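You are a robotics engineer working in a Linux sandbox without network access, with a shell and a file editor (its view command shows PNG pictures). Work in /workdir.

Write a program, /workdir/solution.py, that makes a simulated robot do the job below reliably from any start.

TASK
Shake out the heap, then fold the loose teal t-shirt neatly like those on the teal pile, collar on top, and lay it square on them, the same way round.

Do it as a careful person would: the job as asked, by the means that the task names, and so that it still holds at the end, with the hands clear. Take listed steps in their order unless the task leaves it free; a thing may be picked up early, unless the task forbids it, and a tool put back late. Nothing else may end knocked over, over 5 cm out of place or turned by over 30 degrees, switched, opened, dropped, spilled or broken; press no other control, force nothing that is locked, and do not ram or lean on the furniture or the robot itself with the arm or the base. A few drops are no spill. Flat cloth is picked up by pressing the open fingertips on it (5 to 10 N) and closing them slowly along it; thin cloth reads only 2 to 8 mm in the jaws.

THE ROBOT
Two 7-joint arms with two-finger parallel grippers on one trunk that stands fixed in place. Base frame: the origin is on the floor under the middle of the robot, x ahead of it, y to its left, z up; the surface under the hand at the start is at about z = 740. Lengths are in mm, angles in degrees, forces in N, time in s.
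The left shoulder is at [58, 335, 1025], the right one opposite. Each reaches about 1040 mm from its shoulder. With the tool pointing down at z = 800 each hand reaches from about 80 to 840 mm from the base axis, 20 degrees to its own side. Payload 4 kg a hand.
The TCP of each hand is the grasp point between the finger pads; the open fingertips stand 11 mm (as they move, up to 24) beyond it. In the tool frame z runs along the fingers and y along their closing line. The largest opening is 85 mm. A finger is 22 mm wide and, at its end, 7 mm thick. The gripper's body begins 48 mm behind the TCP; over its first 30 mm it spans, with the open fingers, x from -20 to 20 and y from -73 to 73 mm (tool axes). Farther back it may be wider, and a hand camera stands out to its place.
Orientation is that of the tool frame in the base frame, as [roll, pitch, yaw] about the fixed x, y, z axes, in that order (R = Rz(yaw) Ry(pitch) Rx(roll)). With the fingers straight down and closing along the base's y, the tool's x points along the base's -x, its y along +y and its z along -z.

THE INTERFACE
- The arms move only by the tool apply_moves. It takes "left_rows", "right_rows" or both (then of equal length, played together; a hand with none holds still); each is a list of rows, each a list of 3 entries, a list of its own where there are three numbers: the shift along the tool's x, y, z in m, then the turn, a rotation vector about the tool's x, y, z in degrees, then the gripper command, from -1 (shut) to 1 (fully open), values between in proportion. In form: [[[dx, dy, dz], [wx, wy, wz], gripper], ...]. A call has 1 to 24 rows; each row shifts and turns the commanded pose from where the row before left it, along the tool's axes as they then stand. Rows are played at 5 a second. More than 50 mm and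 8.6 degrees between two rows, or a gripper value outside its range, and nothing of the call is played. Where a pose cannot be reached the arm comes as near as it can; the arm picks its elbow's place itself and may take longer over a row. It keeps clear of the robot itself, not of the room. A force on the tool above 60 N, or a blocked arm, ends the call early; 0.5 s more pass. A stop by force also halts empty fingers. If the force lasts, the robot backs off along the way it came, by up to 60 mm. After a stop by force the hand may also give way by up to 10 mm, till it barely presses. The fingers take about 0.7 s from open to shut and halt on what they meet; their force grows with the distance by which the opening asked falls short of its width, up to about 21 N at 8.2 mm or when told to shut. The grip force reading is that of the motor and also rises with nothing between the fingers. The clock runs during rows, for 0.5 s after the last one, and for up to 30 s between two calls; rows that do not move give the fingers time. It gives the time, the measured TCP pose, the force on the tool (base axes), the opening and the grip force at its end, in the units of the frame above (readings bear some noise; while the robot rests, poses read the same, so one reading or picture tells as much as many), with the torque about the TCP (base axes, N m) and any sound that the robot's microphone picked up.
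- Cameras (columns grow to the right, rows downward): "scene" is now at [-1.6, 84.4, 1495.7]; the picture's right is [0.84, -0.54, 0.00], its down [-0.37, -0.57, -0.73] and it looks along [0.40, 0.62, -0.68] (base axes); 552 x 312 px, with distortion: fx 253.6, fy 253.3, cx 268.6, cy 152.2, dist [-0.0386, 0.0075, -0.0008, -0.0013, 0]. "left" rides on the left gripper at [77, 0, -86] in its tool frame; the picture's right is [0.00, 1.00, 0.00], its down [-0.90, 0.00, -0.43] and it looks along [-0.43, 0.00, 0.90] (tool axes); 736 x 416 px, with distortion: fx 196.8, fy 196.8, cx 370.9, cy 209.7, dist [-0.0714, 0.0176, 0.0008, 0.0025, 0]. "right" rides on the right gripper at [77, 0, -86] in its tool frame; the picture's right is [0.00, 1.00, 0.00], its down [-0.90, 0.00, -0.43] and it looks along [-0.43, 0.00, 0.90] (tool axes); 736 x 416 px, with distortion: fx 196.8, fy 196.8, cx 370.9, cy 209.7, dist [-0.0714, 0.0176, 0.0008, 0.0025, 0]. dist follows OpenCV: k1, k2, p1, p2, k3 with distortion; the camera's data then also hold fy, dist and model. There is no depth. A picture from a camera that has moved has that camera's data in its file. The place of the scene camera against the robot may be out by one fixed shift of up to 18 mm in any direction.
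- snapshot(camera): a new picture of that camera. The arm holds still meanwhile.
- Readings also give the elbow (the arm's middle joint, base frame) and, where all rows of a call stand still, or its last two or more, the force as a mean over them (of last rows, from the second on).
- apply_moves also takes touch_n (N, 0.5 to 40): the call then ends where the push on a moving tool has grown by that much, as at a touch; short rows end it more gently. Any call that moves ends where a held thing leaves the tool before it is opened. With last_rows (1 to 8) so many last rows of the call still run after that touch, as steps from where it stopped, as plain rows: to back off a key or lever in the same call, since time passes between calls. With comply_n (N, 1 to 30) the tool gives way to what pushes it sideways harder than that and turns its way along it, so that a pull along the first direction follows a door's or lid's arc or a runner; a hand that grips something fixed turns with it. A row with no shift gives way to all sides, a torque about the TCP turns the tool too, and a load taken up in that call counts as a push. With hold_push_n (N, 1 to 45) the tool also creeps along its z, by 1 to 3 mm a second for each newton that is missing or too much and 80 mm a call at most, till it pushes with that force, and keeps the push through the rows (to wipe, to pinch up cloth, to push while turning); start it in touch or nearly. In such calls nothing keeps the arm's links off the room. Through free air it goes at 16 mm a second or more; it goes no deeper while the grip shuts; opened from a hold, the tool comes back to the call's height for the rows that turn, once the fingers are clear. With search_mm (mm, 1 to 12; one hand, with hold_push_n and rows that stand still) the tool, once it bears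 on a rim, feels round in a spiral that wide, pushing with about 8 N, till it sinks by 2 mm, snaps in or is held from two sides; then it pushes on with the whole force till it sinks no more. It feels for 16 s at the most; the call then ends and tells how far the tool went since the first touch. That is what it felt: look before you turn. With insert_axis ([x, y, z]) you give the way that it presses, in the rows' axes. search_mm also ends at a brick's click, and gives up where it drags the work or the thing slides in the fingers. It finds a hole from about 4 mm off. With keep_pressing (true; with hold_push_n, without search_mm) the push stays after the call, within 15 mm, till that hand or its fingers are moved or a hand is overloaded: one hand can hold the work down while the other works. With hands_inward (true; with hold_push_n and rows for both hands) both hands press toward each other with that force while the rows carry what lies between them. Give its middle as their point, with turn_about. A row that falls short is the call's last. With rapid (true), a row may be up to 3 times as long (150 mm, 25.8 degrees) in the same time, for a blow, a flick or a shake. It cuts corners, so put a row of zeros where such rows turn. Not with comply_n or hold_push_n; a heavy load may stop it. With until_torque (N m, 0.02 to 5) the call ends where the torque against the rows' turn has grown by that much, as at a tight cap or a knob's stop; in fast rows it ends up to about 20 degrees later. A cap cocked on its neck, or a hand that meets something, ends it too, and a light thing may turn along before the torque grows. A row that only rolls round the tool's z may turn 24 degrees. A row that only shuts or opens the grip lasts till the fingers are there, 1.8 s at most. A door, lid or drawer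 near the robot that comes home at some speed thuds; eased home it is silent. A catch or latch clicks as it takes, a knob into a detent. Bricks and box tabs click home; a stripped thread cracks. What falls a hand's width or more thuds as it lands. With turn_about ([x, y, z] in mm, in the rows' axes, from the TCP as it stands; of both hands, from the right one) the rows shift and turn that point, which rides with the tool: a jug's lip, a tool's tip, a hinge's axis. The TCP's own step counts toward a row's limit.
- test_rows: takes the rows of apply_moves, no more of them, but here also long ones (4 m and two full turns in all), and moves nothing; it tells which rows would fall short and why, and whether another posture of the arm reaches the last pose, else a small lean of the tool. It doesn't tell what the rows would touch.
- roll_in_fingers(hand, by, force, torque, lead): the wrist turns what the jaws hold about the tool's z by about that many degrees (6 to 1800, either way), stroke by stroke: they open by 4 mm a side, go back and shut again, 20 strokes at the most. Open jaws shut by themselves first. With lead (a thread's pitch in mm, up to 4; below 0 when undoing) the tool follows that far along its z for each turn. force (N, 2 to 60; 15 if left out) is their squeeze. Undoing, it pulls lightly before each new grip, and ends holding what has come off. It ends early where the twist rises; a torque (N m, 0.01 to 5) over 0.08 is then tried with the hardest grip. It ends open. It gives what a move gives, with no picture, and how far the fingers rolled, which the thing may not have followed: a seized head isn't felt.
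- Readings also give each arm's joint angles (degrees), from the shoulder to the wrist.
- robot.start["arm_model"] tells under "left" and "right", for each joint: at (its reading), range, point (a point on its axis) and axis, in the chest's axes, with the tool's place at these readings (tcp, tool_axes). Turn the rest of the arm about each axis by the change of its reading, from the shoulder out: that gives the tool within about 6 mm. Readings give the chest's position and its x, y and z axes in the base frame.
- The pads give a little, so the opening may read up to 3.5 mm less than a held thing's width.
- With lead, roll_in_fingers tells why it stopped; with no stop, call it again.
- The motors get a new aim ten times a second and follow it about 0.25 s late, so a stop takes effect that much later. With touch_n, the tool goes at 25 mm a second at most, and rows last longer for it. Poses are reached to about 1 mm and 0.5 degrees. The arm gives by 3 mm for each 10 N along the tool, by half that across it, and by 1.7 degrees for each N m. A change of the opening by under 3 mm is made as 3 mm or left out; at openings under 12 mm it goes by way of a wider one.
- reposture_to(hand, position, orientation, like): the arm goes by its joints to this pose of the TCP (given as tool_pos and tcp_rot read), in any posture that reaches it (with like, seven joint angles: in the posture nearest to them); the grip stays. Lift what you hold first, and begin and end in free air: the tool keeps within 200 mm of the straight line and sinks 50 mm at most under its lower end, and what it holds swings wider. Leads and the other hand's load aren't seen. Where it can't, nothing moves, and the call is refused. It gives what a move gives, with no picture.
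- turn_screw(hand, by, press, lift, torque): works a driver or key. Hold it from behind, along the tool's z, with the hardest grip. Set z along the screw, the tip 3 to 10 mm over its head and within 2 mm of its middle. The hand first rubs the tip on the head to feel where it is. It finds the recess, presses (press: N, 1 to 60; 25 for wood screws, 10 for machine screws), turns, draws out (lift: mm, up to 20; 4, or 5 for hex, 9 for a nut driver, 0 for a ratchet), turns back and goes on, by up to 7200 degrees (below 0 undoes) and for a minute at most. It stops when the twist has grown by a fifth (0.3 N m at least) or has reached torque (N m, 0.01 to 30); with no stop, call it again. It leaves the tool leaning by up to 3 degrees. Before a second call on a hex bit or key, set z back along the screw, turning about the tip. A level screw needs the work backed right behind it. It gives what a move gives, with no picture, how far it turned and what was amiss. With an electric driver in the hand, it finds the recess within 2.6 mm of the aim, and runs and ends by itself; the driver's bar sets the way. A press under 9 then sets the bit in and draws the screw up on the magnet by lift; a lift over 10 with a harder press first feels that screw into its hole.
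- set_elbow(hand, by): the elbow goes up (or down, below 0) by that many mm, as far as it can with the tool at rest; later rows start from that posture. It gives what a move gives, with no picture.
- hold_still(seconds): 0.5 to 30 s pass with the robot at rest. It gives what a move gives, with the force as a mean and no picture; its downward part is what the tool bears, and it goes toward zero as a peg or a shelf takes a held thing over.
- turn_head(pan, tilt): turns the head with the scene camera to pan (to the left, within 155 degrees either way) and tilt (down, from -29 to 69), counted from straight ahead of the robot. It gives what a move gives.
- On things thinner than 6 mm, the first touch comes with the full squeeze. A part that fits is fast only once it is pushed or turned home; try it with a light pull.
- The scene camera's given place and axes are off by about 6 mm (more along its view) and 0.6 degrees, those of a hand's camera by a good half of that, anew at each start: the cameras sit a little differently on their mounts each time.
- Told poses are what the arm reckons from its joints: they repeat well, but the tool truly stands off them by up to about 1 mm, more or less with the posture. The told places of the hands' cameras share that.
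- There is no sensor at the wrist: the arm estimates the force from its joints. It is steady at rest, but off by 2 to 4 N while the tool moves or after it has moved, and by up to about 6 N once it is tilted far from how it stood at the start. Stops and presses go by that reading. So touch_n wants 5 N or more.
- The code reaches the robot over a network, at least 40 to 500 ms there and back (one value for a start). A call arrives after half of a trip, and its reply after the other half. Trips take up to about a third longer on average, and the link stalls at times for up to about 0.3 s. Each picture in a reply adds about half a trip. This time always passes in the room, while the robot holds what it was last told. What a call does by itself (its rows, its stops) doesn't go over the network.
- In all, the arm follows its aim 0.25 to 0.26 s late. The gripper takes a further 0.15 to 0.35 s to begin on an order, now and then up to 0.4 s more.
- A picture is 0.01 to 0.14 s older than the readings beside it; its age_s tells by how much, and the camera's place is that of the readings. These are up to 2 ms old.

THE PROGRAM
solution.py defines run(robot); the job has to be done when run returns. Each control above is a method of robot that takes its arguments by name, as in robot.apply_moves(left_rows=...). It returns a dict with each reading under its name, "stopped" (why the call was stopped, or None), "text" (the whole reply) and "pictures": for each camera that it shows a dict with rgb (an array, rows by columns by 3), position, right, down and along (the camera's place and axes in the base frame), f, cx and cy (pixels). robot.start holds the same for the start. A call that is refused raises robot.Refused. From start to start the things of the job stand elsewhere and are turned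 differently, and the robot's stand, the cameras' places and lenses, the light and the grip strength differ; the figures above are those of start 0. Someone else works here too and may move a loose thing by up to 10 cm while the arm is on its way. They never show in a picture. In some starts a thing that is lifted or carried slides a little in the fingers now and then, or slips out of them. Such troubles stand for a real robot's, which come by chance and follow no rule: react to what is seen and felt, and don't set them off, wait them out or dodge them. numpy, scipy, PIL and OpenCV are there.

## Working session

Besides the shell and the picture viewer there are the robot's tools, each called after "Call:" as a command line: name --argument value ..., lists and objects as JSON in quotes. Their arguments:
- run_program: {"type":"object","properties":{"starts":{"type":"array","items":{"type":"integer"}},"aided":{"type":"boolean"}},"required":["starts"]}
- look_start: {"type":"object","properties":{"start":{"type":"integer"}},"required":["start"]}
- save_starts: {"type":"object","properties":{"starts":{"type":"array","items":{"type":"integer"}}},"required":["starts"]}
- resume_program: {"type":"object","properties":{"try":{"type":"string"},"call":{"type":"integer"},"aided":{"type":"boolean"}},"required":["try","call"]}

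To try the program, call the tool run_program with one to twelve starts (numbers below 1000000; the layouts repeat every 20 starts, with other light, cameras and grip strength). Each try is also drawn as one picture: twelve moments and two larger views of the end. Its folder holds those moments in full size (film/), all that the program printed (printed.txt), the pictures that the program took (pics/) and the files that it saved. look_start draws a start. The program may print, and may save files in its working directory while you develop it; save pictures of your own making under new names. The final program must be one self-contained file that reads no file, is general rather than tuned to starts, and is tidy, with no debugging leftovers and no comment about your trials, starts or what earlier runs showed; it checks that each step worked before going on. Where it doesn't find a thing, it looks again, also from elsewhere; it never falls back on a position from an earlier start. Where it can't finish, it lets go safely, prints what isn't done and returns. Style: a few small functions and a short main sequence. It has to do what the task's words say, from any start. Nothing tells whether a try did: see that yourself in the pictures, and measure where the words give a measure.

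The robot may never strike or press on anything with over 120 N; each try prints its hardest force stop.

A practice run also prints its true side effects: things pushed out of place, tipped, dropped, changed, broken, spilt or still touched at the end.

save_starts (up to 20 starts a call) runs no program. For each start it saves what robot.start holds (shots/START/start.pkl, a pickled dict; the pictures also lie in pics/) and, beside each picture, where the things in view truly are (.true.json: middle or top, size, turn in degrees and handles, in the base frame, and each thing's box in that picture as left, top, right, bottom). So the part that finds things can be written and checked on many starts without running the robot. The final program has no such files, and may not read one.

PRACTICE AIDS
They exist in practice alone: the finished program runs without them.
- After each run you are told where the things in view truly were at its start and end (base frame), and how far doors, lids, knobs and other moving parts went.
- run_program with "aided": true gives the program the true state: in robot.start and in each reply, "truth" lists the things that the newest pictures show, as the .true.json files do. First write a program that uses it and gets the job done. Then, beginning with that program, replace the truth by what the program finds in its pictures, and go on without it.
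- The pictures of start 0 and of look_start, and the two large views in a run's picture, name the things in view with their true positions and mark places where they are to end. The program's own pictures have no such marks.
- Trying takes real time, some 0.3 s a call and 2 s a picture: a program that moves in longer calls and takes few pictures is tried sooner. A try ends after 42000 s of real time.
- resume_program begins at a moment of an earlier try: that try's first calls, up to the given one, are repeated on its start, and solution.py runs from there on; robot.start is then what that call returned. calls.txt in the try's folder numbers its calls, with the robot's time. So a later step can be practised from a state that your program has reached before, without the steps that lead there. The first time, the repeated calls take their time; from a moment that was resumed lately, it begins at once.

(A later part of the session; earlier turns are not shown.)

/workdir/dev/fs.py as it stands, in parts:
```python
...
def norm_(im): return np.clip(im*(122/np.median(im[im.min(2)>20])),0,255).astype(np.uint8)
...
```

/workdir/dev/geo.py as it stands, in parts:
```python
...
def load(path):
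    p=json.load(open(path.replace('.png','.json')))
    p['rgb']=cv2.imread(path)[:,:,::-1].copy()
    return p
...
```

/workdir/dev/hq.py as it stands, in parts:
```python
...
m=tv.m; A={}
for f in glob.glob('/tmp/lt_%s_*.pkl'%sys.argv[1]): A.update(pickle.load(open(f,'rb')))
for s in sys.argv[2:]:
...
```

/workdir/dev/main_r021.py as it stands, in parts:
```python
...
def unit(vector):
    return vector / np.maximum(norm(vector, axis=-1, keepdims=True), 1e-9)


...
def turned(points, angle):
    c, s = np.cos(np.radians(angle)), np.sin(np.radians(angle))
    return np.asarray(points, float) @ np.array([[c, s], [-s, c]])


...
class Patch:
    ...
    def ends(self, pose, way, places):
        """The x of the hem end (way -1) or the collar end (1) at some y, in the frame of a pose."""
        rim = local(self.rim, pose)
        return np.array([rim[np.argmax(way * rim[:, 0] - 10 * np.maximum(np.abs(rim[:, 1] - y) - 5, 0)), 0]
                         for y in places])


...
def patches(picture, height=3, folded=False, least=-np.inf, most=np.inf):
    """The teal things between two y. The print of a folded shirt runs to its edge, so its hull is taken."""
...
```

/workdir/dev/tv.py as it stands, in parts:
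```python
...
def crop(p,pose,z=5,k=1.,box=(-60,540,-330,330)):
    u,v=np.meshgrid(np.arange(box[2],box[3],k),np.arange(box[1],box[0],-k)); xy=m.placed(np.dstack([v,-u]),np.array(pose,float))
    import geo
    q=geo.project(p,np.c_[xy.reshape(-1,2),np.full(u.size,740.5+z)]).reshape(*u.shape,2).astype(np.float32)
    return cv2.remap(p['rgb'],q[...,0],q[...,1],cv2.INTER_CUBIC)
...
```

View /tmp/a.jpg

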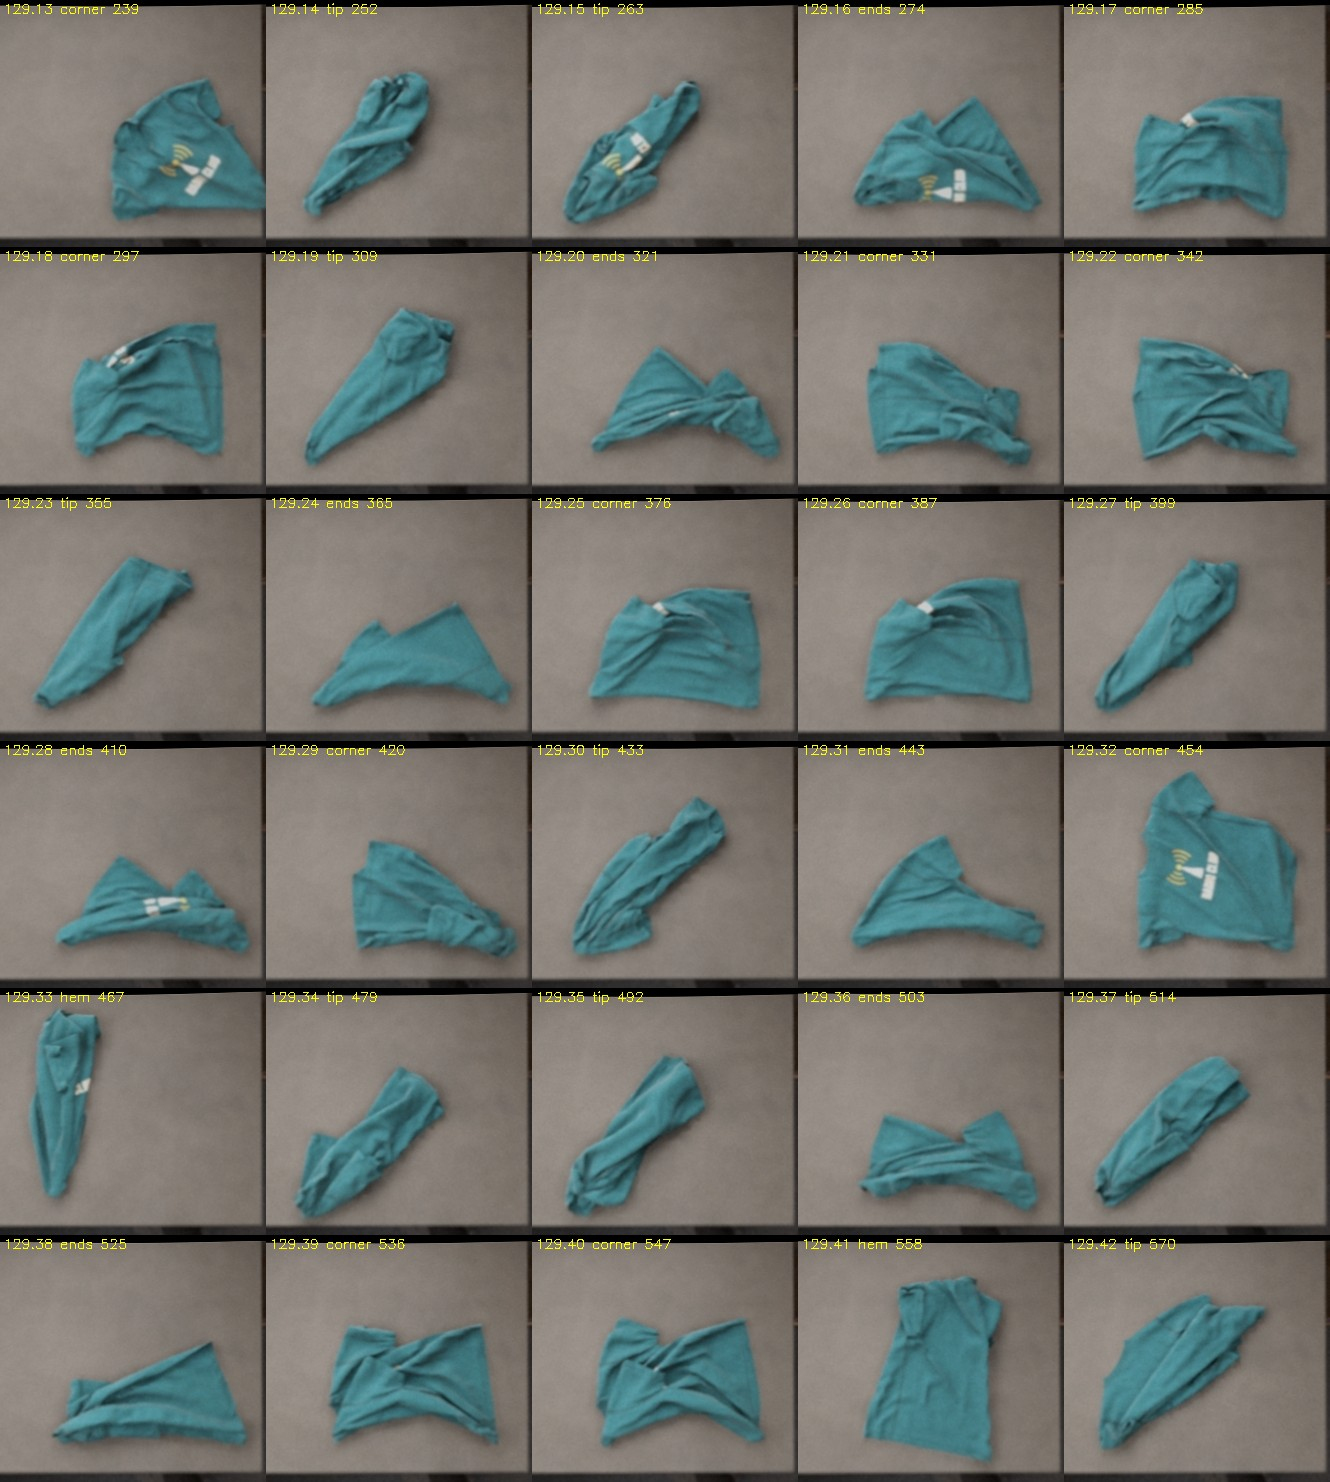

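```bash
cd /workdir/dev; sed -n 1,140p cloth.py; sed -n 1,60p sim.py
```

```text
import numpy as np, cv2
from scipy.spatial import Delaunay
from jit import jit, V, F, I
f32 = np.float32
import os; LAYERS = int(os.environ.get('LAYERS', 2)); H = 3.6 / LAYERS; CELL = 22.0; ZF = float(os.environ.get('ZF', 850)); PUSH = float(os.environ.get('PUSH', .5)); NH = 8191; SOFT = float(os.environ.get('SOFT', 1.)); SQ = float(os.environ.get('SQ', .3)); HARD = float(os.environ.get('HARD', 0))
HALF = [(0, 0), (174, 0), (174, 288), (215, 280), (268, 358), (145, 432), (55, 472), (28, 462), (0, 459)]
SEAM = [0, 1, 1, 0, 1, 1, 0, 0]
def mesh(d=17., layers=2):
    B = []; seam = []
    for k in range(8):
        a, b = np.array(HALF[k], float), np.array(HALF[k + 1], float); n = max(1, round(np.linalg.norm(b - a) / d))
        for i in range(n): B.append(a + (b - a) * i / n); seam.append(SEAM[k] or (i == 0 and k and SEAM[k - 1]))
    B.append(np.array(HALF[-1], float)); seam.append(0)
    B = np.array(B + [p * [-1, 1] for p in B[-2:0:-1]]); seam = np.array(seam + seam[-2:0:-1], bool)
    poly = B.astype(f32); ins = lambda p: cv2.pointPolygonTest(poly, (float(p[0]), float(p[1])), True)
    rs = np.random.RandomState(0)
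    Q = np.array([(x + (j % 2) * d / 2, y) for j, y in enumerate(np.arange(d * .866, 480, d * .866)) for x in np.arange(-15, 16) * d])
    Q = Q[[ins(p) > d * .55 for p in Q]]; Q += rs.randn(*Q.shape) * 1.2
    U = np.vstack([B, Q]); seam = np.r_[seam, np.zeros(len(Q), bool)]; T = Delaunay(U).simplices
    e1, e2 = U[T[:, 1]] - U[T[:, 0]], U[T[:, 2]] - U[T[:, 0]]; ar = e1[:, 0] * e2[:, 1] - e1[:, 1] * e2[:, 0]
    T[ar < 0] = T[ar < 0][:, ::-1]; T = T[(abs(ar) > 20) & np.array([ins(U[t].mean(0)) > 0 for t in T])]
    if layers == 1: return U, np.zeros(len(U), int), T, np.ones(len(T), int)
    back = np.where(seam, np.arange(len(U)), len(U) + np.cumsum(~seam) - 1)
    c = U[T].mean(1); TF = T[((c[:, 0] / 50) ** 2 + ((c[:, 1] - 474) / 50) ** 2 > 1)]; TB = back[T[~seam[T].all(1)]][:, ::-1]
    side = np.r_[np.where(seam, 0, 1), -np.ones((~seam).sum(), int)]; U = np.vstack([U, U[~seam]])
    T = np.vstack([TF, TB]); face = np.r_[np.ones(len(TF), int), -np.ones(len(TB), int)]
    used = np.unique(T); m = np.zeros(len(U), int); m[used] = np.arange(len(used))
    return U[used], side[used], m[T], face

@jit
def broad(x: V, E: I, ne: int, T: I, nt: int, n: int, rest: V, mid: V, rmid: V, key: I, head: I, order: I, out: I, mg: float, v: V, Td: float, EO: I, mark: I, push: V, stat: I):
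    m = 0; stat[0] = 0
    for i in range(n):
        mark[i] -= 1; push[i] = 0.
    for mode in range(2):
        cnt = nt
        if mode == 1: cnt = ne
        for k in range(NH + 3): head[k] = 0
        for k in range(cnt):
            if mode == 0:
                p = (x[T[3 * k]] + x[T[3 * k + 1]] + x[T[3 * k + 2]]) / 3.; rmid[k] = (rest[T[3 * k]] + rest[T[3 * k + 1]] + rest[T[3 * k + 2]]) / 3.
            else:
                p = (x[E[2 * k]] + x[E[2 * k + 1]]) * .5; rmid[k] = (rest[E[2 * k]] + rest[E[2 * k + 1]]) * .5
            mid[k] = p; q = p / CELL + 200.
            h = (int(q.x) * 929 + int(q.y) * 31 + int(q.z)) & NH; key[k] = h; head[h] += 1
        for k in range(NH + 2): head[k + 1] += head[k]
        for k in range(cnt):
            head[key[k]] -= 1; order[head[key[k]]] = k
        if mode == 0:
            cnt = n
            for i in range(ne):
                a = E[2 * i]; b = E[2 * i + 1]; p = (x[a] + x[b]) * .5; u = x[b] - x[a]
                q = p / CELL + 199.5; h0 = int(q.x) * 929 + int(q.y) * 31 + int(q.z)
                for dx in range(2):
                    for dy in range(2):
                        h = h0 + dx * 929 + dy * 31
                        for dz in range(2):
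                            for o in range(head[(h + dz) & NH], head[((h + dz) & NH) + 1]):
                                k = order[o]; d = mid[k] - p
                                if dot(d, d) > 260.: continue
                                c = T[3 * k]; e = T[3 * k + 1]; g = T[3 * k + 2]
                                e1 = x[e] - x[c]; e2 = x[g] - x[c]; nn = cross(e1, e2); s = dot(nn, x[a] - x[c]); t = dot(nn, x[b] - x[c])
                                if s * t > -1.: continue
                                if a == c or a == e or a == g or b == c or b == e or b == g: continue
                                fr = s / (s - t); d = x[a] + u * fr - x[c]; uu = dot(nn, nn)
                                s = dot(cross(d, e2), nn) / uu; t = dot(cross(e1, d), nn) / uu
                                if s < 0. or t < 0. or s + t > 1.: continue
                                stat[0] += 1; mark[a] = 2; mark[b] = 2; mark[c] = 2; mark[e] = 2; mark[g] = 2
                                nn = nn / sqrt(uu); G = nn * 0.
                                for j in range(2):
                                    if EO[2 * i + j] < 0: continue
                                    w = x[EO[2 * i + j]] - x[a]; M = cross(u, w); R = cross(nn, M); R = R / sqrt(dot(R, R) + 1e-6)
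                                    if dot(R, cross(M, u)) < 0.: R = -R
                                    G += R - nn * (dot(u, R) / dot(u, nn))
                                G = G / sqrt(dot(G, G) + 1.)
                                push[a] += G * (1. - fr); push[b] += G * fr; push[c] -= G * (1. - s - t); push[e] -= G * s; push[g] -= G * t
        for i in range(cnt):
            if mode == 0:
                p = x[i]; r = rest[i]; lim = 300.; near = 330.
            else:
                p = mid[i]; r = rmid[i]; a = E[2 * i]; b = E[2 * i + 1]; lim = 340.; near = 480.
            q = p / CELL + 200.; h0 = int(q.x) * 929 + int(q.y) * 31 + int(q.z)
            for dx in range(-1, 2):
                for dy in range(-1, 2):
                    for dz in range(-1, 2):
                        h = (h0 + dx * 929 + dy * 31 + dz) & NH
                        for o in range(head[h], head[h + 1]):
                            k = order[o]
                            if mode == 1 and k <= i: continue
                            d = mid[k] - p
                            if dot(d, d) > lim: continue
                            d = rmid[k] - r
                            if dot(d, d) < near or m > 399000: continue
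                            if mode == 0:
                                a = T[3 * k]; b = T[3 * k + 1]; c = T[3 * k + 2]
                                if a == i or b == i or c == i: continue
                                nn = cross(x[b] - x[a], x[c] - x[a]); s = dot(nn, p - x[a])
                                t = mg * sqrt(dot(nn, nn)); uu = dot(nn, v[i] - (v[a] + v[b] + v[c]) / 3.) * Td
                                if min(s, s + uu) > t or max(s, s + uu) < -t: continue
                                if mark[i] > 0 and mark[a] > 0 and mark[b] > 0 and mark[c] > 0 and p.z > ZF: continue
                                out[5 * m] = 0; out[5 * m + 1] = i; out[5 * m + 2] = a; out[5 * m + 3] = b; out[5 * m + 4] = c; m += 1
                            else:
                                c = E[2 * k]; e = E[2 * k + 1]
                                if a == c or a == e or b == c or b == e: continue
                                u = x[b] - x[a]; w = x[e] - x[c]; d = x[a] - x[c]
                                uu = dot(u, u); ww = dot(w, w); uw = dot(u, w); ud = dot(u, d); wd = dot(w, d)
                                s = min(max((uw * wd - ud * ww) / (uu * ww - uw * uw + 1.), 0.), 1.); t = min(max((uw * s + wd) / ww, 0.), 1.); s = min(max((uw * t - ud) / uu, 0.), 1.)
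                                d = d + u * s - w * t
                                t = sqrt(dot(d, d) + 1e-9)
                                if t + min(dot(d, v[a] + v[b] - v[c] - v[e]) * .5 * Td / t, 0.) > mg: continue
                                if mark[a] > 0 and mark[b] > 0 and mark[c] > 0 and mark[e] > 0 and p.z > ZF: continue
                                out[5 * m] = 1; out[5 * m + 1] = a; out[5 * m + 2] = b; out[5 * m + 3] = c; out[5 * m + 4] = e; m += 1
    return m

@jit
def advance(x: V, v: V, xp: V, w: F, goal: V, n: int, E: I, L: F, ne: int, Bi: I, Bk: V, Ba: F, nb: int, pr: I, npr: int, ci: I, cw: V, cn: V, box: V, blocks: int, sub: int, dt: float, drag: float, mut: float, muc: float):
    total = blocks * sub; done = 0; m = 0
    for blk in range(blocks):
        m = 0
        for k in range(npr):
            a = pr[5 * k + 1]; b = pr[5 * k + 2]; c = pr[5 * k + 3]; e = pr[5 * k + 4]
            if pr[5 * k] == 0:
                u = x[c] - x[b]; q = x[e] - x[b]; d = x[a] - x[b]
                uu = dot(u, u); qq = dot(q, q); uq = dot(u, q); ud = dot(u, d); qd = dot(q, d); den = 1. / (uu * qq - uq * uq + .01)
                s = (qq * ud - uq * qd) * den; t = (uu * qd - uq * ud) * den
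                if s < -.1 or t < -.1 or s + t > 1.1: continue
                wt = (1, 0, 0, 0) - (0, 1, 0, 0) * (1. - s - t) - (0, 0, 1, 0) * s - (0, 0, 0, 1) * t
            else:
                u = x[b] - x[a]; q = x[e] - x[c]; d = x[a] - x[c]
                uu = dot(u, u); qq = dot(q, q); uq = dot(u, q); ud = dot(u, d); qd = dot(q, d); den = uu * qq - uq * uq
                if den < .03 * uu * qq: continue
                s = (uq * qd - ud * qq) / den; t = (uu * qd - uq * ud) / den
                if s < -.03 or s > 1.03 or t < -.03 or t > 1.03: continue
                wt = (1, 0, 0, 0) * (1. - s) + (0, 1, 0, 0) * s - (0, 0, 1, 0) * (1. - t) - (0, 0, 0, 1) * t
            nn = cross(u, q); nn = nn / sqrt(dot(nn, nn) + 1e-6); gap = dot(nn, d)
            if gap < 0.:
                nn = -nn; gap = -gap
            rv = dot(nn, v[a] * wt.x + v[b] * wt.y + v[c] * wt.z + v[e] * wt.w)
            if gap + min(rv, 0.) * dt * sub * 1.5 > H + 1.2 or m > 199000: continue
            ms = w[a] * wt.x * wt.x + w[b] * wt.y * wt.y + w[c] * wt.z * wt.z + w[e] * wt.w * wt.w
"""Local stand-in robot with my own cloth. usage: sim.py prog.py START [out]"""
import sys, os, pickle, json, time, importlib.util
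os.environ.setdefault('ZF', '5000'); os.environ.setdefault('OMP_NUM_THREADS', '1'); os.environ.setdefault('OPENBLAS_NUM_THREADS', '1')
sys.path.insert(0, '/workdir/dev')
import numpy as np, cv2
from kin import Arm, Rot
from cloth import Cloth, raster, pad, f32, LAYERS
import geo
cv2.setNumThreads(1)
HANDS = ('left', 'right')
def tip(w): return 24 - 57.15 * (1 - np.sqrt(1 - ((w / 2 - 5) / 57.15) ** 2))
TEX = np.zeros((500, 500, 3), np.uint8); TEX[:] = (45, 120, 130); PLAIN = TEX.copy()
cv2.rectangle(TEX, (185, 232), (315, 258), (225, 222, 210), -1); cv2.fillPoly(TEX, [np.array([(235, 264), (265, 264), (250, 318)])], (225, 222, 210))
for r in (6, 20, 33, 46):
    for a in (0, 180): cv2.ellipse(TEX, (250, 325), (r, r), a, -40, 40, (215, 175, 60), 5)
FING = np.zeros((416, 736), np.uint8)
for pts in ([(291, 239), (304, 243), (303, 272), (284, 305), (320, 416), (125, 416), (195, 298), (255, 283)], [(437, 240), (449, 240), (485, 283), (545, 298), (618, 416), (420, 416), (455, 305), (437, 270)], [(300, 345), (440, 345), (440, 416), (300, 416)]): cv2.fillPoly(FING, [np.array(pts)], 1)
def segdist(a, b, c, d):
    t = np.linspace(0, 1, 9)[:, None]; return np.linalg.norm((a + (b - a) * t)[:, None] - (c + (d - c) * t)[None], axis=2).min()
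class Refused(Exception): pass
def view(c, p, pile=None, noise=None):
    Hh, W = p["size"]; zb = np.full(Hh * W, 1e9, f32); oa = np.zeros((Hh * W, 4), f32); ob = oa.copy()
    def draw(x, T, uv, face):
        n = np.cross(x[T[:, 1]] - x[T[:, 0]], x[T[:, 2]] - x[T[:, 0]]); N = np.zeros_like(x)
        for k in range(3): np.add.at(N, T[:, k], n * face[:, None])
        N /= np.linalg.norm(N, axis=1)[:, None] + 1e-9; z = (x - p['position']) @ p['along']
        q = geo.project(p, x); z[np.linalg.norm(x - p['position'], axis=1) > 3.5 * z] = 0
        front = np.einsum('ij,ij->i', n, p['position'] - x[T[:, 0]]) > 0
        for printed in (0, 1):
            t = np.ascontiguousarray(T[(front & (face > 0)) == printed]); raster(pad(np.c_[q, z]), pad(np.c_[uv, np.full(len(x), printed)]), pad(N), t, len(t), W, Hh, zb, oa, ob)
    g = np.stack(np.meshgrid(np.arange(0, W, 4.), np.arange(0, Hh, 4.)), -1); r = geo.rays(p, g.reshape(-1, 2)).reshape(*g.shape[:2], 3).astype(f32)
    mx, my = np.meshgrid(np.arange(W, dtype=f32) / 4, np.arange(Hh, dtype=f32) / 4); r = cv2.remap(r, mx, my, 1, borderMode=1)
    t = (740 - p['position'][2]) / np.minimum(r[..., 2], -1e-3); X = p['position'] + r * t[..., None]
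    tab = (X[..., 0] > 265) & (X[..., 0] < 1065) & (X[..., 1] > -110) & (X[..., 1] < 1290)
    im = np.where(tab[..., None], [122, 118, 112], [50, 48, 50]).astype(f32)
    draw(c.x[:, :3].astype(float), c.T, c.U, c.face)
    if pile is not None:
        (x0, y0), yaw = pile; a = np.array([np.cos(np.radians(yaw)), np.sin(np.radians(yaw))]); l = np.array([a[1], -a[0]])
        us, vs = np.r_[-107, np.linspace(-103, 103, 8), 107], np.r_[-122, np.linspace(-118, 118, 8), 122]; u, v = [k.ravel() for k in np.meshgrid(us, vs)]
        x = np.c_[[x0, y0] + u[:, None] * l + v[:, None] * a, np.where((abs(u) > 105) | (abs(v) > 120), 740, 779.)]; i = np.array([j * 10 + k for j in range(9) for k in range(9)])
        T = np.vstack([np.c_[i, i + 1, i + 11], np.c_[i, i + 11, i + 10]]); draw(x, T, np.c_[u, v + 352], np.ones(len(T), int))
    hit = (zb < 1e8); A = oa[hit]; iu, iv = np.clip(A[:, 0] + 250, 0, 499).astype(int), np.clip(A[:, 1], 0, 499).astype(int)
    col = np.where(A[:, 2:3] > .5, TEX[iv, iu], PLAIN[iv, iu]) * (.62 + .45 * np.abs(ob[hit, :3] @ [.45, .3, .84]))[:, None]
    im.reshape(-1, 3)[hit] = col
    d = np.minimum(zb.reshape(Hh, W), t); im *= np.clip(1 + (cv2.GaussianBlur(np.minimum(d, 2000).astype(f32), (0, 0), 2.5) - np.minimum(d, 2000)) * .05, .6, 1)[..., None]
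    if noise is not None: im = cv2.GaussianBlur(im, (0, 0), .7) + noise.randn(Hh, W, 3) * 2.5
    return np.clip(im, 0, 255).astype(np.uint8)
def cam(pos, at, size=(300, 400), f=330, up=(0, 0, 1)):
    a = np.subtract(at, pos) * 1.; a /= np.linalg.norm(a); r = np.cross(a, up); r /= np.linalg.norm(r)
    return dict(position=np.array(pos, float), along=a, right=r, down=np.cross(a, r), f=f, fy=f, cx=size[1] / 2, cy=size[0] / 2, dist=np.zeros(5), size=size)
class Sim:
    Refused = Refused
    def __init__(s, n, heap=True, **kw):
        s.rs = np.random.RandomState(n); s.start = pickle.load(open(f'/workdir/shots/{n % 20}/start.pkl', 'rb')); s.n = n
        th = json.load(open(f'/workdir/shots/{n % 20}/pics/000_scene.true.json'))['things'] + json.load(open(f'/workdir/shots/{n % 20}/pics/000_left.true.json'))['things']
        top = max([t for t in th if t['name'].startswith('folded')] or [dict(centre=[470, 800, 771], yaw=-90 + 5 * (n % 7 - 3))], key=lambda t: t['centre'][2]); s.pile = np.array(top['centre'][:2], float), top['yaw'] + 90
        s.drag = {}; s.c = c = Cloth(**kw); c.pile(*s.pile); s.t = 0; s.calls = 0; s.awake = 0; s.film = []; s.warned = {}; s.quiet = 0; s.filmdt = float(os.environ.get('FILM', 0)); s.lastfilm = 0
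        s.arm = {h: Arm(h, s.start[h + '_joint angles']) for h in HANDS}; s.w = {h: 85. for h in HANDS}; s.held = {h: None for h in HANDS}; s.F = {h: np.zeros(3) for h in HANDS}
        s.pose = {h: s.arm[h].fk(s.arm[h].q)[:2] for h in HANDS}; s.head = s.start['head pan, tilt']; s.pics = s.start['pictures']
        s.err = {k: (s.rs.randn(3) * m, Rot.from_rotvec(s.rs.randn(3) * a, degrees=True)) for k, m, a in (('left', 2, .2), ('right', 2, .2), ('scene', 8, .35))}
```

```bash
cd /workdir/dev; (python lt2.py 021 120 121 122 123 124 > /tmp/l1.txt &  python lt2.py 021 126 127 128 130 131 > /tmp/l2.txt; wait); grep '!!' /tmp/l1.txt /tmp/l2.txt; cat > tp.py <<'E'
# trailed bundles: length, what came of them, and the point farthest from the axis
import sys,pickle,glob,tv,cv2,numpy as np,fs
m=tv.m; R=[]; K=3.2
for run in ('019','020','021'):
    A={}
    for f in glob.glob('/tmp/lt_%s_*.pkl'%run): A.update(pickle.load(open(f,'rb')))
    for s in sorted(A,key=int):
        L=A[s]
        for i,l in enumerate(L[:-2]):
            if l[0]!='tip': continue
            pic=tv.load(l[1]); P=max(m.patches(pic,3,most=600),key=lambda q:q.area)
            ap=np.linalg.norm(P.rim[:,None]-P.rim,axis=2); ends=P.rim[list(np.unravel_index(np.argmax(ap),ap.shape))]
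            nx=[]
            for k in L[i+1:i+5]:
                if k[0] in('tip','start','heap'): break
                nx.append(k)
            good=any(k[5]>135000 for k in nx)
            print(s,i,'len %d area %d'%(ap.max(),P.area/1000),'GOOD' if good else '-   ',[(k[0],int(k[5]/1000)) for k in nx],flush=True)
            if not good:
                d=np.abs((P.rim-ends[0])@m.turned(m.unit(ends[1]-ends[0]),90)); far=P.rim[np.argmax(d)]
                im=fs.norm_(tv.crop(pic,(0,0,0),5,K,(280,840,-520,40))); cv2.putText(im,'%s.%d'%(s,i),(3,13),0,.45,(255,255,0))
                cv2.circle(im,(int((520-far[1])/K),int((840-far[0])/K)),3,(255,0,0),-1); R.append(im)
R+=[R[0]*0]*(-len(R)%8); cv2.imwrite('/tmp/a.jpg',np.vstack([np.hstack(R[i:i+8]) for i in range(0,len(R),8)])[...,::-1],[1,92])
E
python tp.py x
```

```text
96 2 len 547 area 55 GOOD [('ends', 108), ('top', 152), ('side', 171)]
97 2 len 576 area 71 GOOD [('ends', 110), ('top', 175), ('side', 164), ('hem', 172)]
98 2 len 541 area 56 GOOD [('ends', 92), ('corner', 166), ('top', 170), ('side', 164)]
98 20 len 531 area 67 GOOD [('ends', 111), ('top', 141), ('side', 148), ('hem', 176)]
99 2 len 520 area 55 GOOD [('ends', 97), ('corner', 83), ('corner', 167), ('top', 151)]
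99 9 len 552 area 78 -    [('corner', 53)]
99 11 len 515 area 68 -    [('ends', 72), ('corner', 107), ('hem', 112), ('hem', 112)]
99 20 len 543 area 73 GOOD [('ends', 92), ('corner', 161), ('top', 151), ('side', 172)]
100 2 len 576 area 69 GOOD [('ends', 63), ('corner', 174), ('hem', 167), ('top', 176)]
100 12 len 535 area 55 GOOD [('ends', 94), ('corner', 163), ('top', 146), ('side', 171)]
100 19 len 519 area 66 -    [('ends', 65), ('corner', 60), ('corner', 103)]
100 23 len 515 area 103 -    [('corner', 107), ('top', 60)]
101 2 len 516 area 65 GOOD [('ends', 102), ('hem', 161), ('top', 142), ('side', 151)]
102 2 len 526 area 57 GOOD [('ends', 90), ('corner', 165), ('top', 149), ('side', 162)]
103 2 len 577 area 78 GOOD [('ends', 62), ('corner', 151), ('hem', 139), ('top', 167)]
104 2 len 562 area 79 GOOD [('ends', 48), ('corner', 152), ('hem', 154), ('top', 164)]
105 2 len 538 area 68 GOOD [('ends', 89), ('corner', 126), ('top', 171), ('side', 171)]
105 9 len 501 area 68 GOOD [('ends', 91), ('corner', 177), ('hem', 169), ('top', 157)]
106 2 len 477 area 67 GOOD [('corner', 108), ('hem', 158), ('top', 167), ('side', 143)]
107 2 len 578 area 68 GOOD [('ends', 112), ('top', 175), ('side', 172)]
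108 2 len 524 area 62 -    [('ends', 60)]
108 4 len 551 area 65 GOOD [('ends', 90), ('corner', 167), ('hem', 169), ('hem', 163)]
109 2 len 539 area 57 GOOD [('ends', 99), ('corner', 160), ('top', 141), ('side', 170)]
110 2 len 559 area 73 GOOD [('ends', 104), ('top', 176), ('side', 178)]
111 2 len 505 area 63 GOOD [('ends', 109), ('top', 156), ('side', 172)]
112 2 len 520 area 68 -    [('corner', 129), ('top', 56)]
112 5 len 504 area 64 GOOD [('ends', 77), ('corner', 125), ('hem', 147), ('top', 143)]
112 14 len 556 area 70 GOOD [('ends', 112), ('top', 176), ('side', 175), ('hem', 160)]
113 2 len 550 area 71 GOOD [('ends', 94), ('corner', 165), ('hem', 168), ('side', 172)]
114 2 len 551 area 59 GOOD [('ends', 101), ('top', 141), ('side', 160), ('top', 147)]
115 2 len 567 area 51 GOOD [('ends', 109), ('top', 178), ('side', 177)]
116 2 len 560 area 60 GOOD [('ends', 71), ('corner', 147), ('top', 155), ('side', 169)]
117 2 len 563 area 69 GOOD [('ends', 104), ('top', 160), ('side', 171), ('top', 147)]
118 2 len 562 area 53 GOOD [('ends', 91), ('corner', 152), ('top', 146), ('side', 169)]
119 2 len 516 area 59 GOOD [('ends', 79), ('corner', 145), ('top', 146), ('side', 163)]
120 2 len 558 area 68 -    [('ends', 43)]
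120 4 len 532 area 62 GOOD [('ends', 93), ('corner', 142), ('top', 152), ('side', 160)]
121 2 len 530 area 58 GOOD [('ends', 98), ('corner', 134), ('top', 142), ('side', 150)]
122 2 len 512 area 69 GOOD [('ends', 69), ('corner', 128), ('hem', 158), ('side', 162)]
123 2 len 513 area 69 -    [('corner', 89)]
123 4 len 557 area 69 GOOD [('ends', 90), ('corner', 172), ('hem', 167), ('side', 164)]
124 2 len 510 area 66 GOOD [('corner', 110), ('hem', 151), ('top', 139), ('side', 170)]
125 2 len 487 area 66 -    [('ends', 57)]
125 4 len 532 area 69 -    [('ends', 85), ('corner', 103), ('hem', 110)]
125 8 len 508 area 57 -    [('ends', 94), ('corner', 107), ('top', 113)]
125 12 len 540 area 67 -    [('ends', 91), ('corner', 87), ('corner', 86)]
125 16 len 521 area 68 -    [('ends', 99), ('corner', 127), ('hem', 126), ('hem', 123)]
125 21 len 513 area 66 -    [('ends', 71), ('corner', 108), ('corner', 111), ('hem', 112)]
125 26 len 530 area 73 -    [('ends', 75), ('corner', 122), ('hem', 119)]
125 30 len 522 area 59 -    [('ends', 76), ('corner', 87), ('corner', 110), ('hem', 116)]
125 35 len 525 area 68 GOOD [('ends', 85), ('corner', 169), ('top', 158), ('side', 180)]
126 2 len 517 area 67 GOOD [('ends', 79), ('corner', 127), ('top', 146), ('side', 132)]
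127 2 len 532 area 56 GOOD [('ends', 93), ('corner', 146), ('top', 142), ('side', 163)]
128 2 len 500 area 55 GOOD [('ends', 101), ('corner', 133), ('top', 131), ('hem', 155)]
129 2 len 484 area 61 -    [('ends', 71)]
129 4 len 500 area 70 GOOD [('ends', 89), ('corner', 156), ('top', 146), ('side', 169)]
129 11 len 501 area 70 -    [('ends', 57), ('corner', 100)]
129 14 len 458 area 55 -    []
129 15 len 481 area 57 -    [('ends', 80), ('corner', 97), ('corner', 100)]
129 19 len 516 area 66 -    [('ends', 64), ('corner', 84), ('corner', 94)]
129 23 len 513 area 63 -    [('ends', 71), ('corner', 107), ('corner', 109)]
129 27 len 513 area 60 -    [('ends', 63), ('corner', 75)]
129 30 len 518 area 70 GOOD [('ends', 67), ('corner', 139), ('hem', 56)]
129 34 len 470 area 65 -    []
129 35 len 488 area 62 -    [('ends', 69)]
129 37 len 486 area 63 -    [('ends', 80), ('corner', 95), ('corner', 102), ('hem', 120)]
129 42 len 553 area 84 GOOD [('ends', 104), ('top', 143), ('side', 155), ('top', 151)]
130 2 len 557 area 61 GOOD [('ends', 103), ('top', 158), ('side', 171)]
130 8 len 489 area 68 GOOD [('ends', 84), ('corner', 153), ('top', 156), ('side', 171)]
130 14 len 538 area 74 -    [('corner', 107), ('top', 63)]
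130 17 len 492 area 82 GOOD [('ends', 111), ('corner', 124), ('top', 153), ('side', 169)]
131 2 len 558 area 69 -    [('corner', 84)]
131 4 len 558 area 68 GOOD [('corner', 114), ('hem', 174), ('hem', 172), ('top', 150)]
```

View /tmp/a.jpg

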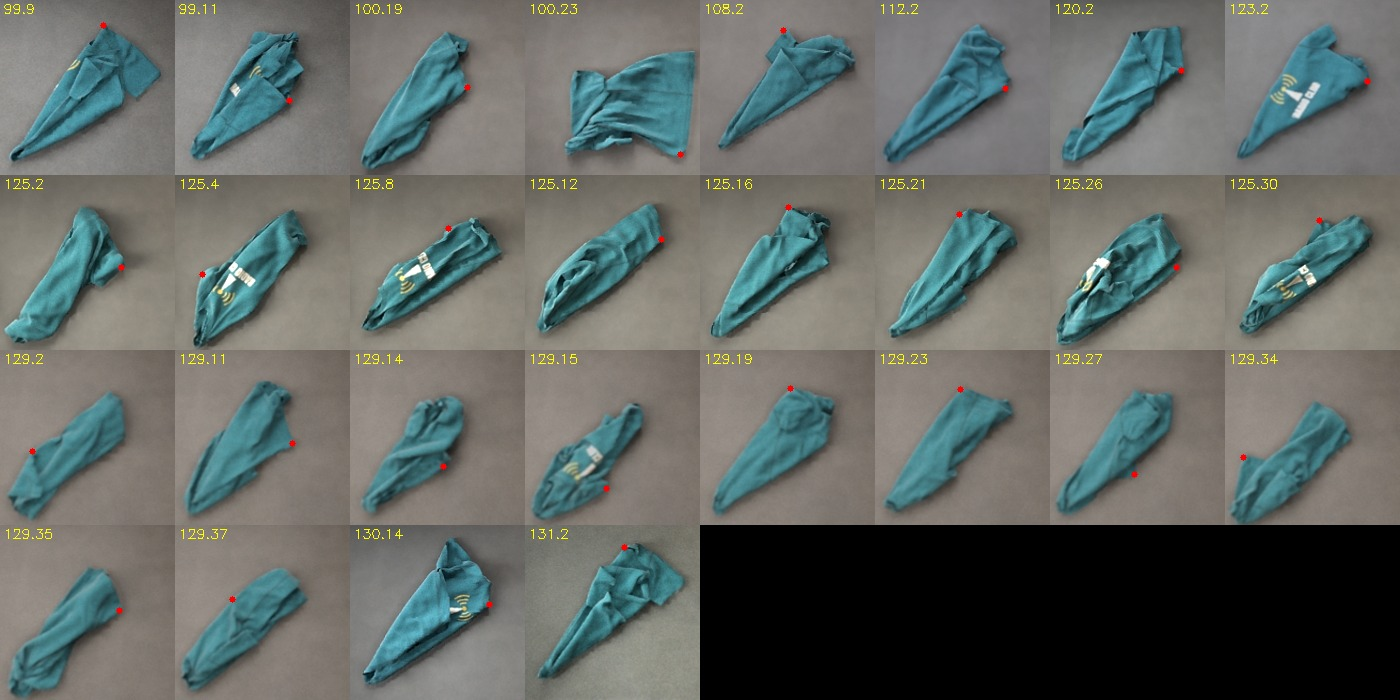

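```bash
cd /workdir/dev; sed -n 60,200p sim.py
```

```text
        s.err = {k: (s.rs.randn(3) * m, Rot.from_rotvec(s.rs.randn(3) * a, degrees=True)) for k, m, a in (('left', 2, .2), ('right', 2, .2), ('scene', 8, .35))}
        if os.environ.get('FLAT'): k = int(os.environ['FLAT']); c.flat((555, 215 - 240 * k - 60 * (k < 0)), 90 * k + s.rs.randn() * 2, -1)
        elif heap: s.heap([t for t in th if t['name'] == 'teal t-shirt'][0]['centre'])
        s.start['pictures'] = {k: s.picture(k) for k in s.pics}
    def heap(s, at):
        c = s.c; f = f'/tmp/heap{LAYERS}_{s.n}.npy'
        if os.path.exists(f): c.x[:] = np.load(f); return
        rs = np.random.RandomState(s.n); c.flat((300, 200), 0, rs.choice([-1, 1])); i = np.where(np.linalg.norm(c.U - c.U[rs.randint(c.n)], axis=1) < 18)[0]; c.w[i] = 0
        for to, n in [((*at[:2], 1350), 80)] + [((at[0] + rs.randn() * 35, at[1] + rs.randn() * 35, z), 22) for z in (1250, 1150, 1050, 950, 870, 810)]:
            a = c.x[i].copy(); d = np.r_[to, 0] - a.mean(0)
            for k in range(n): c.goal[i] = a + d * (k + 1) / n; c.step()
        c.w[:] = 1
        for k in range(40): c.step()
        c.x[:, :2] += np.array(at[:2]) - c.x[:, :2].mean(0); c.v[:] = 0; np.save(f, c.x)
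    def warn(s, kind, *a):
        if s.t - s.warned.get(kind, -9) > 6: print('  !!', kind, 't %.0f call %d' % (s.t, s.calls), *a)
        s.warned[kind] = s.t
    def grip(s, h, w):
        c = s.c; p, R = s.pose[h]; g = s.held[h]
        low = s.low(h, p, R, w) < 743 and w <= 21 and w == s.w[h] and g is None and getattr(s, 'flatrows', 0); d = s.drag.get(h)
        if d is not None and not low: c.w[d[0]] = 1; del s.drag[h]; s.quiet = 0
        elif d is not None: c.goal[d[0], :3] = d[1] + (p - d[2]) * (1, 1, 0); s.quiet = 0
        elif low:
            q = (c.x[:, :3] - p) @ R; i = np.where((abs(q[:, 0]) < 14) & (abs(q[:, 1]) < w / 2 + 11) & (q[:, 2] > -45) & (q[:, 2] < 60) & (c.w > 0))[0]
            s.drag[h] = i, c.x[i, :3].copy(), p.copy(); c.w[i] = 0; c.goal[i] = c.x[i]
        if g is None and w < s.w[h] and w < 62 and p[2] < 1400 and not s.drag:
            w0 = s.w[h]; q = (c.x[:, :3] - p) @ R; i = np.where((abs(q[:, 0]) < 13) & (abs(q[:, 1]) < w0 / 2 + 5) & (q[:, 2] < tip(w0) + 4) & (q[:, 2] > -45) & (c.w > 0))[0]
            if len(i): s.held[h] = g = dict(i=i, q=q[i], w0=w0, ridge=abs(R[2, 2]) > .8, shut=False); c.w[i] = 0
        if g is not None:
            g['shut'] |= w < 3
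            if w > s.w[h] and w > 12: c.w[g['i']] = 1; s.held[h] = None; s.quiet = 0
            else:
                q = g['q'].copy(); k = min(w / g['w0'], 1); y = q[:, 1].copy(); depth = np.maximum(tip(g['w0']) - q[:, 2], 0)
                if g['ridge']:
                    q[:, 1] = y * k + np.clip(y / 6, -1, 1) * (1 - k) * (1.2 + np.minimum(depth, 25) * .6); q[:, 2] += tip(w) - tip(g['w0']) - np.maximum(g['w0'] / 2 - abs(y), 0) * np.sqrt(1 - k * k) * .9
                else: m = y.mean(); q[:, 1] = m * k + (y - m) * (.6 + .4 * k)
                x = p + q @ R.T; x[:, 2] = np.maximum(x[:, 2], 741); c.goal[g['i'], :3] = x
        s.w[h] = w
    def run(s, T, to={}, ws={}):
        n = max(1, round(T / .02)); a = dict(s.pose); w0 = dict(s.w); c = s.c; rv = {h: Rot.from_matrix(to[h][1] @ a[h][1].T).as_rotvec() for h in to}
        for k in range(n):
            f = (k + 1) / n
            for h in to: s.pose[h] = a[h][0] + (to[h][0] - a[h][0]) * f, Rot.from_rotvec(rv[h] * f).as_matrix() @ a[h][1]
            if 'left' in to: s.shove()
            for h in HANDS: s.grip(h, w0[h] + (ws.get(h, w0[h]) - w0[h]) * f)
            if any(s.held.values()): s.quiet = 0
            if s.quiet < 35:
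                c.step(); s.awake += .02; s.quiet += 1 if np.percentile(np.abs(c.v).max(1), 99) < 25 else .3
                if s.filmdt and s.t > s.lastfilm + s.filmdt and s.t > float(os.environ.get('T0', 0)) and any(s.held.values()): s.lastfilm = s.t; s.shot(True)
            s.t += .02
    def shove(s):
        p, R = s.pose['left']; w = s.w['left']; xy, yaw = s.pile; M = Rot.from_euler('z', yaw, degrees=True).as_matrix()[:2, :2]
        tips = np.array([p + R @ [0, y, tip(w)] for y in (-w / 2 - 3.5, w / 2 + 3.5)]); q = (tips[:, :2] - xy) @ M; last = getattr(s, 'last', None); s.last = tips[:, :2].mean(0)
        if tips[:, 2].max() > 775 or (abs(q[:, 0]) > 130).any() or (abs(q[:, 1]) > 118.5).all(): return
        sg = np.sign(q[:, 1].mean()); d = np.maximum(118.5 - abs(q[:, 1]), 0) * -sg
        if abs(d).max() > 15: return s.warn('pile hit', p.round())
        da = (d[1] - d[0]) / (q[1, 0] - q[0, 0]); m = tips[:, :2].mean(0); t = M @ [(s.last - last) @ M[:, 0], d.mean()]; A = Rot.from_euler('z', da).as_matrix()[:2, :2]
        c = s.c; on = (abs((c.x[:, :2] - xy) @ M) < 150).all(1); c.x[on, :2] = (c.x[on, :2] - m) @ A.T + m + t
        s.pile = A @ (xy - m) + m + t, yaw + np.degrees(da); c.pile(*s.pile)
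    def shot(s, side=False):
        p = cam((1200, 0, 1150), (520, 220, 840), (230, 330), f=330) if side else cam((620, 380, 2200), (620, 380, 740), (230, 400), 460, (1, 0, 0))
        im = view(s.c, p, s.pile); cv2.putText(im, '%.0f' % s.t, (3, 14), 0, .5, (255, 255, 0))
        if side:
            for q, R in s.pose.values():
                a, b = geo.project(p, np.array([q + R[:, 2] * 20, q - R[:, 2] * 120])).astype(int); cv2.line(im, tuple(map(int, a)), tuple(map(int, b)), (255, 255, 255), 2)
        s.film.append(im)
    def low(s, h, p, R, w): return min((p + R @ [x, y, z])[2] for x in (-11, 11) for y, z in ((w / 2 + 7, tip(w)), (-w / 2 - 7, tip(w)), (65, -50), (-65, -50)))
    def check(s):
        L = {}
        for h, a in s.arm.items():
            p, R, P, _ = a.fk(a.q); L[h] = [(P[1], P[3], 48), (P[3], P[5], 48), (P[5], p - R[:, 2] * 75, 46), (p - R[:, 2] * 60, p + R[:, 2] * 15, 25), (p + R @ [30, 0, -90], p + R @ [77, 0, -86], 25)]
            for u, v, r in L[h][1:]:
                for x in (u, v):
                    if x[0] > 740 - r and x[1] < -235 + r: s.warn('shelf', h, x.round())
                    if np.hypot(x[0] + 20, x[1]) < (150 if x[2] < 1200 else 90) + r and x[2] < 1600: s.warn('trunk', h, x.round())
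                    if r > 25 and x[2] < 745 + r and x[0] > 265 - r: s.warn('table', h, x.round())
            if abs(a.q[5]) < 12 or a.q[1] < 3: s.warn('singular' + h, a.q.round())
        d, i, j = min((segdist(a, b, c, e) - r - q, i, j) for i, (a, b, r) in enumerate(L['left']) for j, (c, e, q) in enumerate(L['right']))
        if d < 15: s.warn('arms', round(d), i, j, s.pose['left'][0].round(), s.pose['right'][0].round())
    def read(s, stopped=None):
        s.calls += 1; r = {'time': round(s.t, 1), 'stopped': stopped, 'text': '', 'pictures': {}}
        for h, a in s.arm.items():
            p, R = s.pose[h]; g = s.held[h]; w = s.w[h]
            if g is not None: w = max(w, min(1.2 + len(g['i']) * .5 / LAYERS, 14))
            r.update({h + '_tool_pos': p.round(1).tolist(), h + '_tcp_rot': Rot.from_matrix(R).as_euler('xyz', degrees=True).round(1).tolist(), h + '_wrist_force': (s.F[h] + s.rs.randn(3)).tolist(), h + '_grip_width': round(w, 1), h + '_joint angles': a.q.round(1).tolist(), h + '_elbow': a.fk(a.q)[2][3].tolist()})
        return r
    def apply_moves(s, rapid=False, hold_push_n=None, touch_n=None, keep_pressing=False, **kw):
        rows = {h: kw.pop(h + '_rows') for h in HANDS if h + '_rows' in kw}; assert not kw, kw; n = len(next(iter(rows.values()))); k = 3 if rapid else 1
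        if not 1 <= n <= 24 or any(len(v) != n for v in rows.values()) or (rapid and hold_push_n): raise Refused('rows')
        for v in rows.values():
            for d, w, g in v:
                json.dumps([d, w, g])
                if np.linalg.norm(d) > .05 * k or np.linalg.norm(w) > 8.6 * k or not -1 <= g <= 1: raise Refused('row %s %s %s' % (d, w, g))
        s.flatrows = all(len({r[2] for r in v}) == 1 for v in rows.values())
        aim = {h: s.pose[h] for h in rows}; stopped = None; s.run(.1)
        for j in range(n):
            to = {}; ws = {}; T = .2
            for h in rows:
                d, w, g = rows[h][j]; p, R = aim[h]; p = p + R @ d * 1000; R = R @ Rot.from_rotvec(w, degrees=True).as_matrix(); a = s.arm[h]; q = a.q.copy(); ws[h] = (g + 1) * 42.5
                e = 740.5 - s.low(h, p, R, ws[h]); s.F[h][2] = 0
                if hold_push_n:
                    if j == 0: T = max(T, abs(e) / 16 + .5); p = p + R[:, 2] * e / R[2, 2]; e = 0
                    s.F[h][2] = hold_push_n
                aim[h] = p, R
                if e > 0:
                    p = p + [0, 0, e]; s.F[h][2] = e * 3.3
                    if touch_n and e * 3.3 > touch_n: stopped = 'touch'; s.F[h][2] = touch_n
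                    elif e > 9: s.warn('press', h, round(e))
                to[h] = a.ik(p, R); T = max(T, np.abs(a.q - q).max() / 65, abs(ws[h] - s.w[h]) / 120, np.linalg.norm(d) * 40 if touch_n else 0)
                if np.linalg.norm(to[h][0] - p) > 6: s.warn('short' + h, p.round(), np.linalg.norm(to[h][0] - p).round(), a.q.round())
            s.run(T, to, ws); s.check()
            if stopped: break
        s.run(.6); return s.read(stopped)
    def turn_head(s, pan, tilt): s.head = pan, tilt; s.run(1.5); return s.read()
    def set_elbow(s, hand, by):
        for k in range(150): s.arm[hand].ik(*s.pose[hand])
        s.run(1.5); return s.read()
    def hold_still(s, seconds): s.run(seconds + .2); return s.read()
    def picture(s, k):
        p = dict(s.pics[k]); p["size"] = p['rgb'].shape[:2]
        if k == 'scene':
            f = lambda a, b: Rot.from_euler('ZY', [a, b], degrees=True).as_matrix(); M = f(*s.head) @ f(*s.start['head pan, tilt']).T; o = o0 = np.array([-30, 40, 1470.])
        else:
            M = s.pose[k][1] @ Rot.from_euler('xyz', s.start[k + '_tcp_rot'], degrees=True).as_matrix().T; o0 = np.array(s.start[k + '_tool_pos']); o = s.pose[k][0]
        p['position'] = o + M @ (p['position'] - o0); t = dict(p); t['position'] = p['position'] + s.err[k][0]
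        for a in ('right', 'down', 'along'): p[a] = M @ p[a]; t[a] = s.err[k][1].apply(p[a])
        p['rgb'] = view(s.c, t, s.pile, s.rs)
        if k != 'scene': p['rgb'][FING > 0] = 150
        return p
    def snapshot(s, camera):
        s.run(.3); s.calls += 1
        if camera != 'scene' and not s.filmdt: s.shot()
        return {'pictures': {camera: s.picture(camera)}, 'stopped': None, 'text': '', 'truth': s.truth()}
    def truth(s):
        x = s.c.x[:, :3].astype(float); return [dict(name='teal t-shirt', own_corners=x[s.c.keys[:4]].round().tolist(), neck=x[s.c.keys[4]].round().tolist(), centre=x.mean(0).round().tolist(), lies_open=0)]
    def save(s, path, cols=6):
        F = s.film + [s.film[0] * 0] * (-len(s.film) % cols); cv2.imwrite(path, np.vstack([np.hstack(F[i:i + cols]) for i in range(0, len(F), cols)])[..., ::-1])
def load(path):
    sp = importlib.util.spec_from_file_location('prog', path); m = importlib.util.module_from_spec(sp); sp.loader.exec_module(m); return m
if __name__ == '__main__':
    path = os.path.abspath(sys.argv[1])
```

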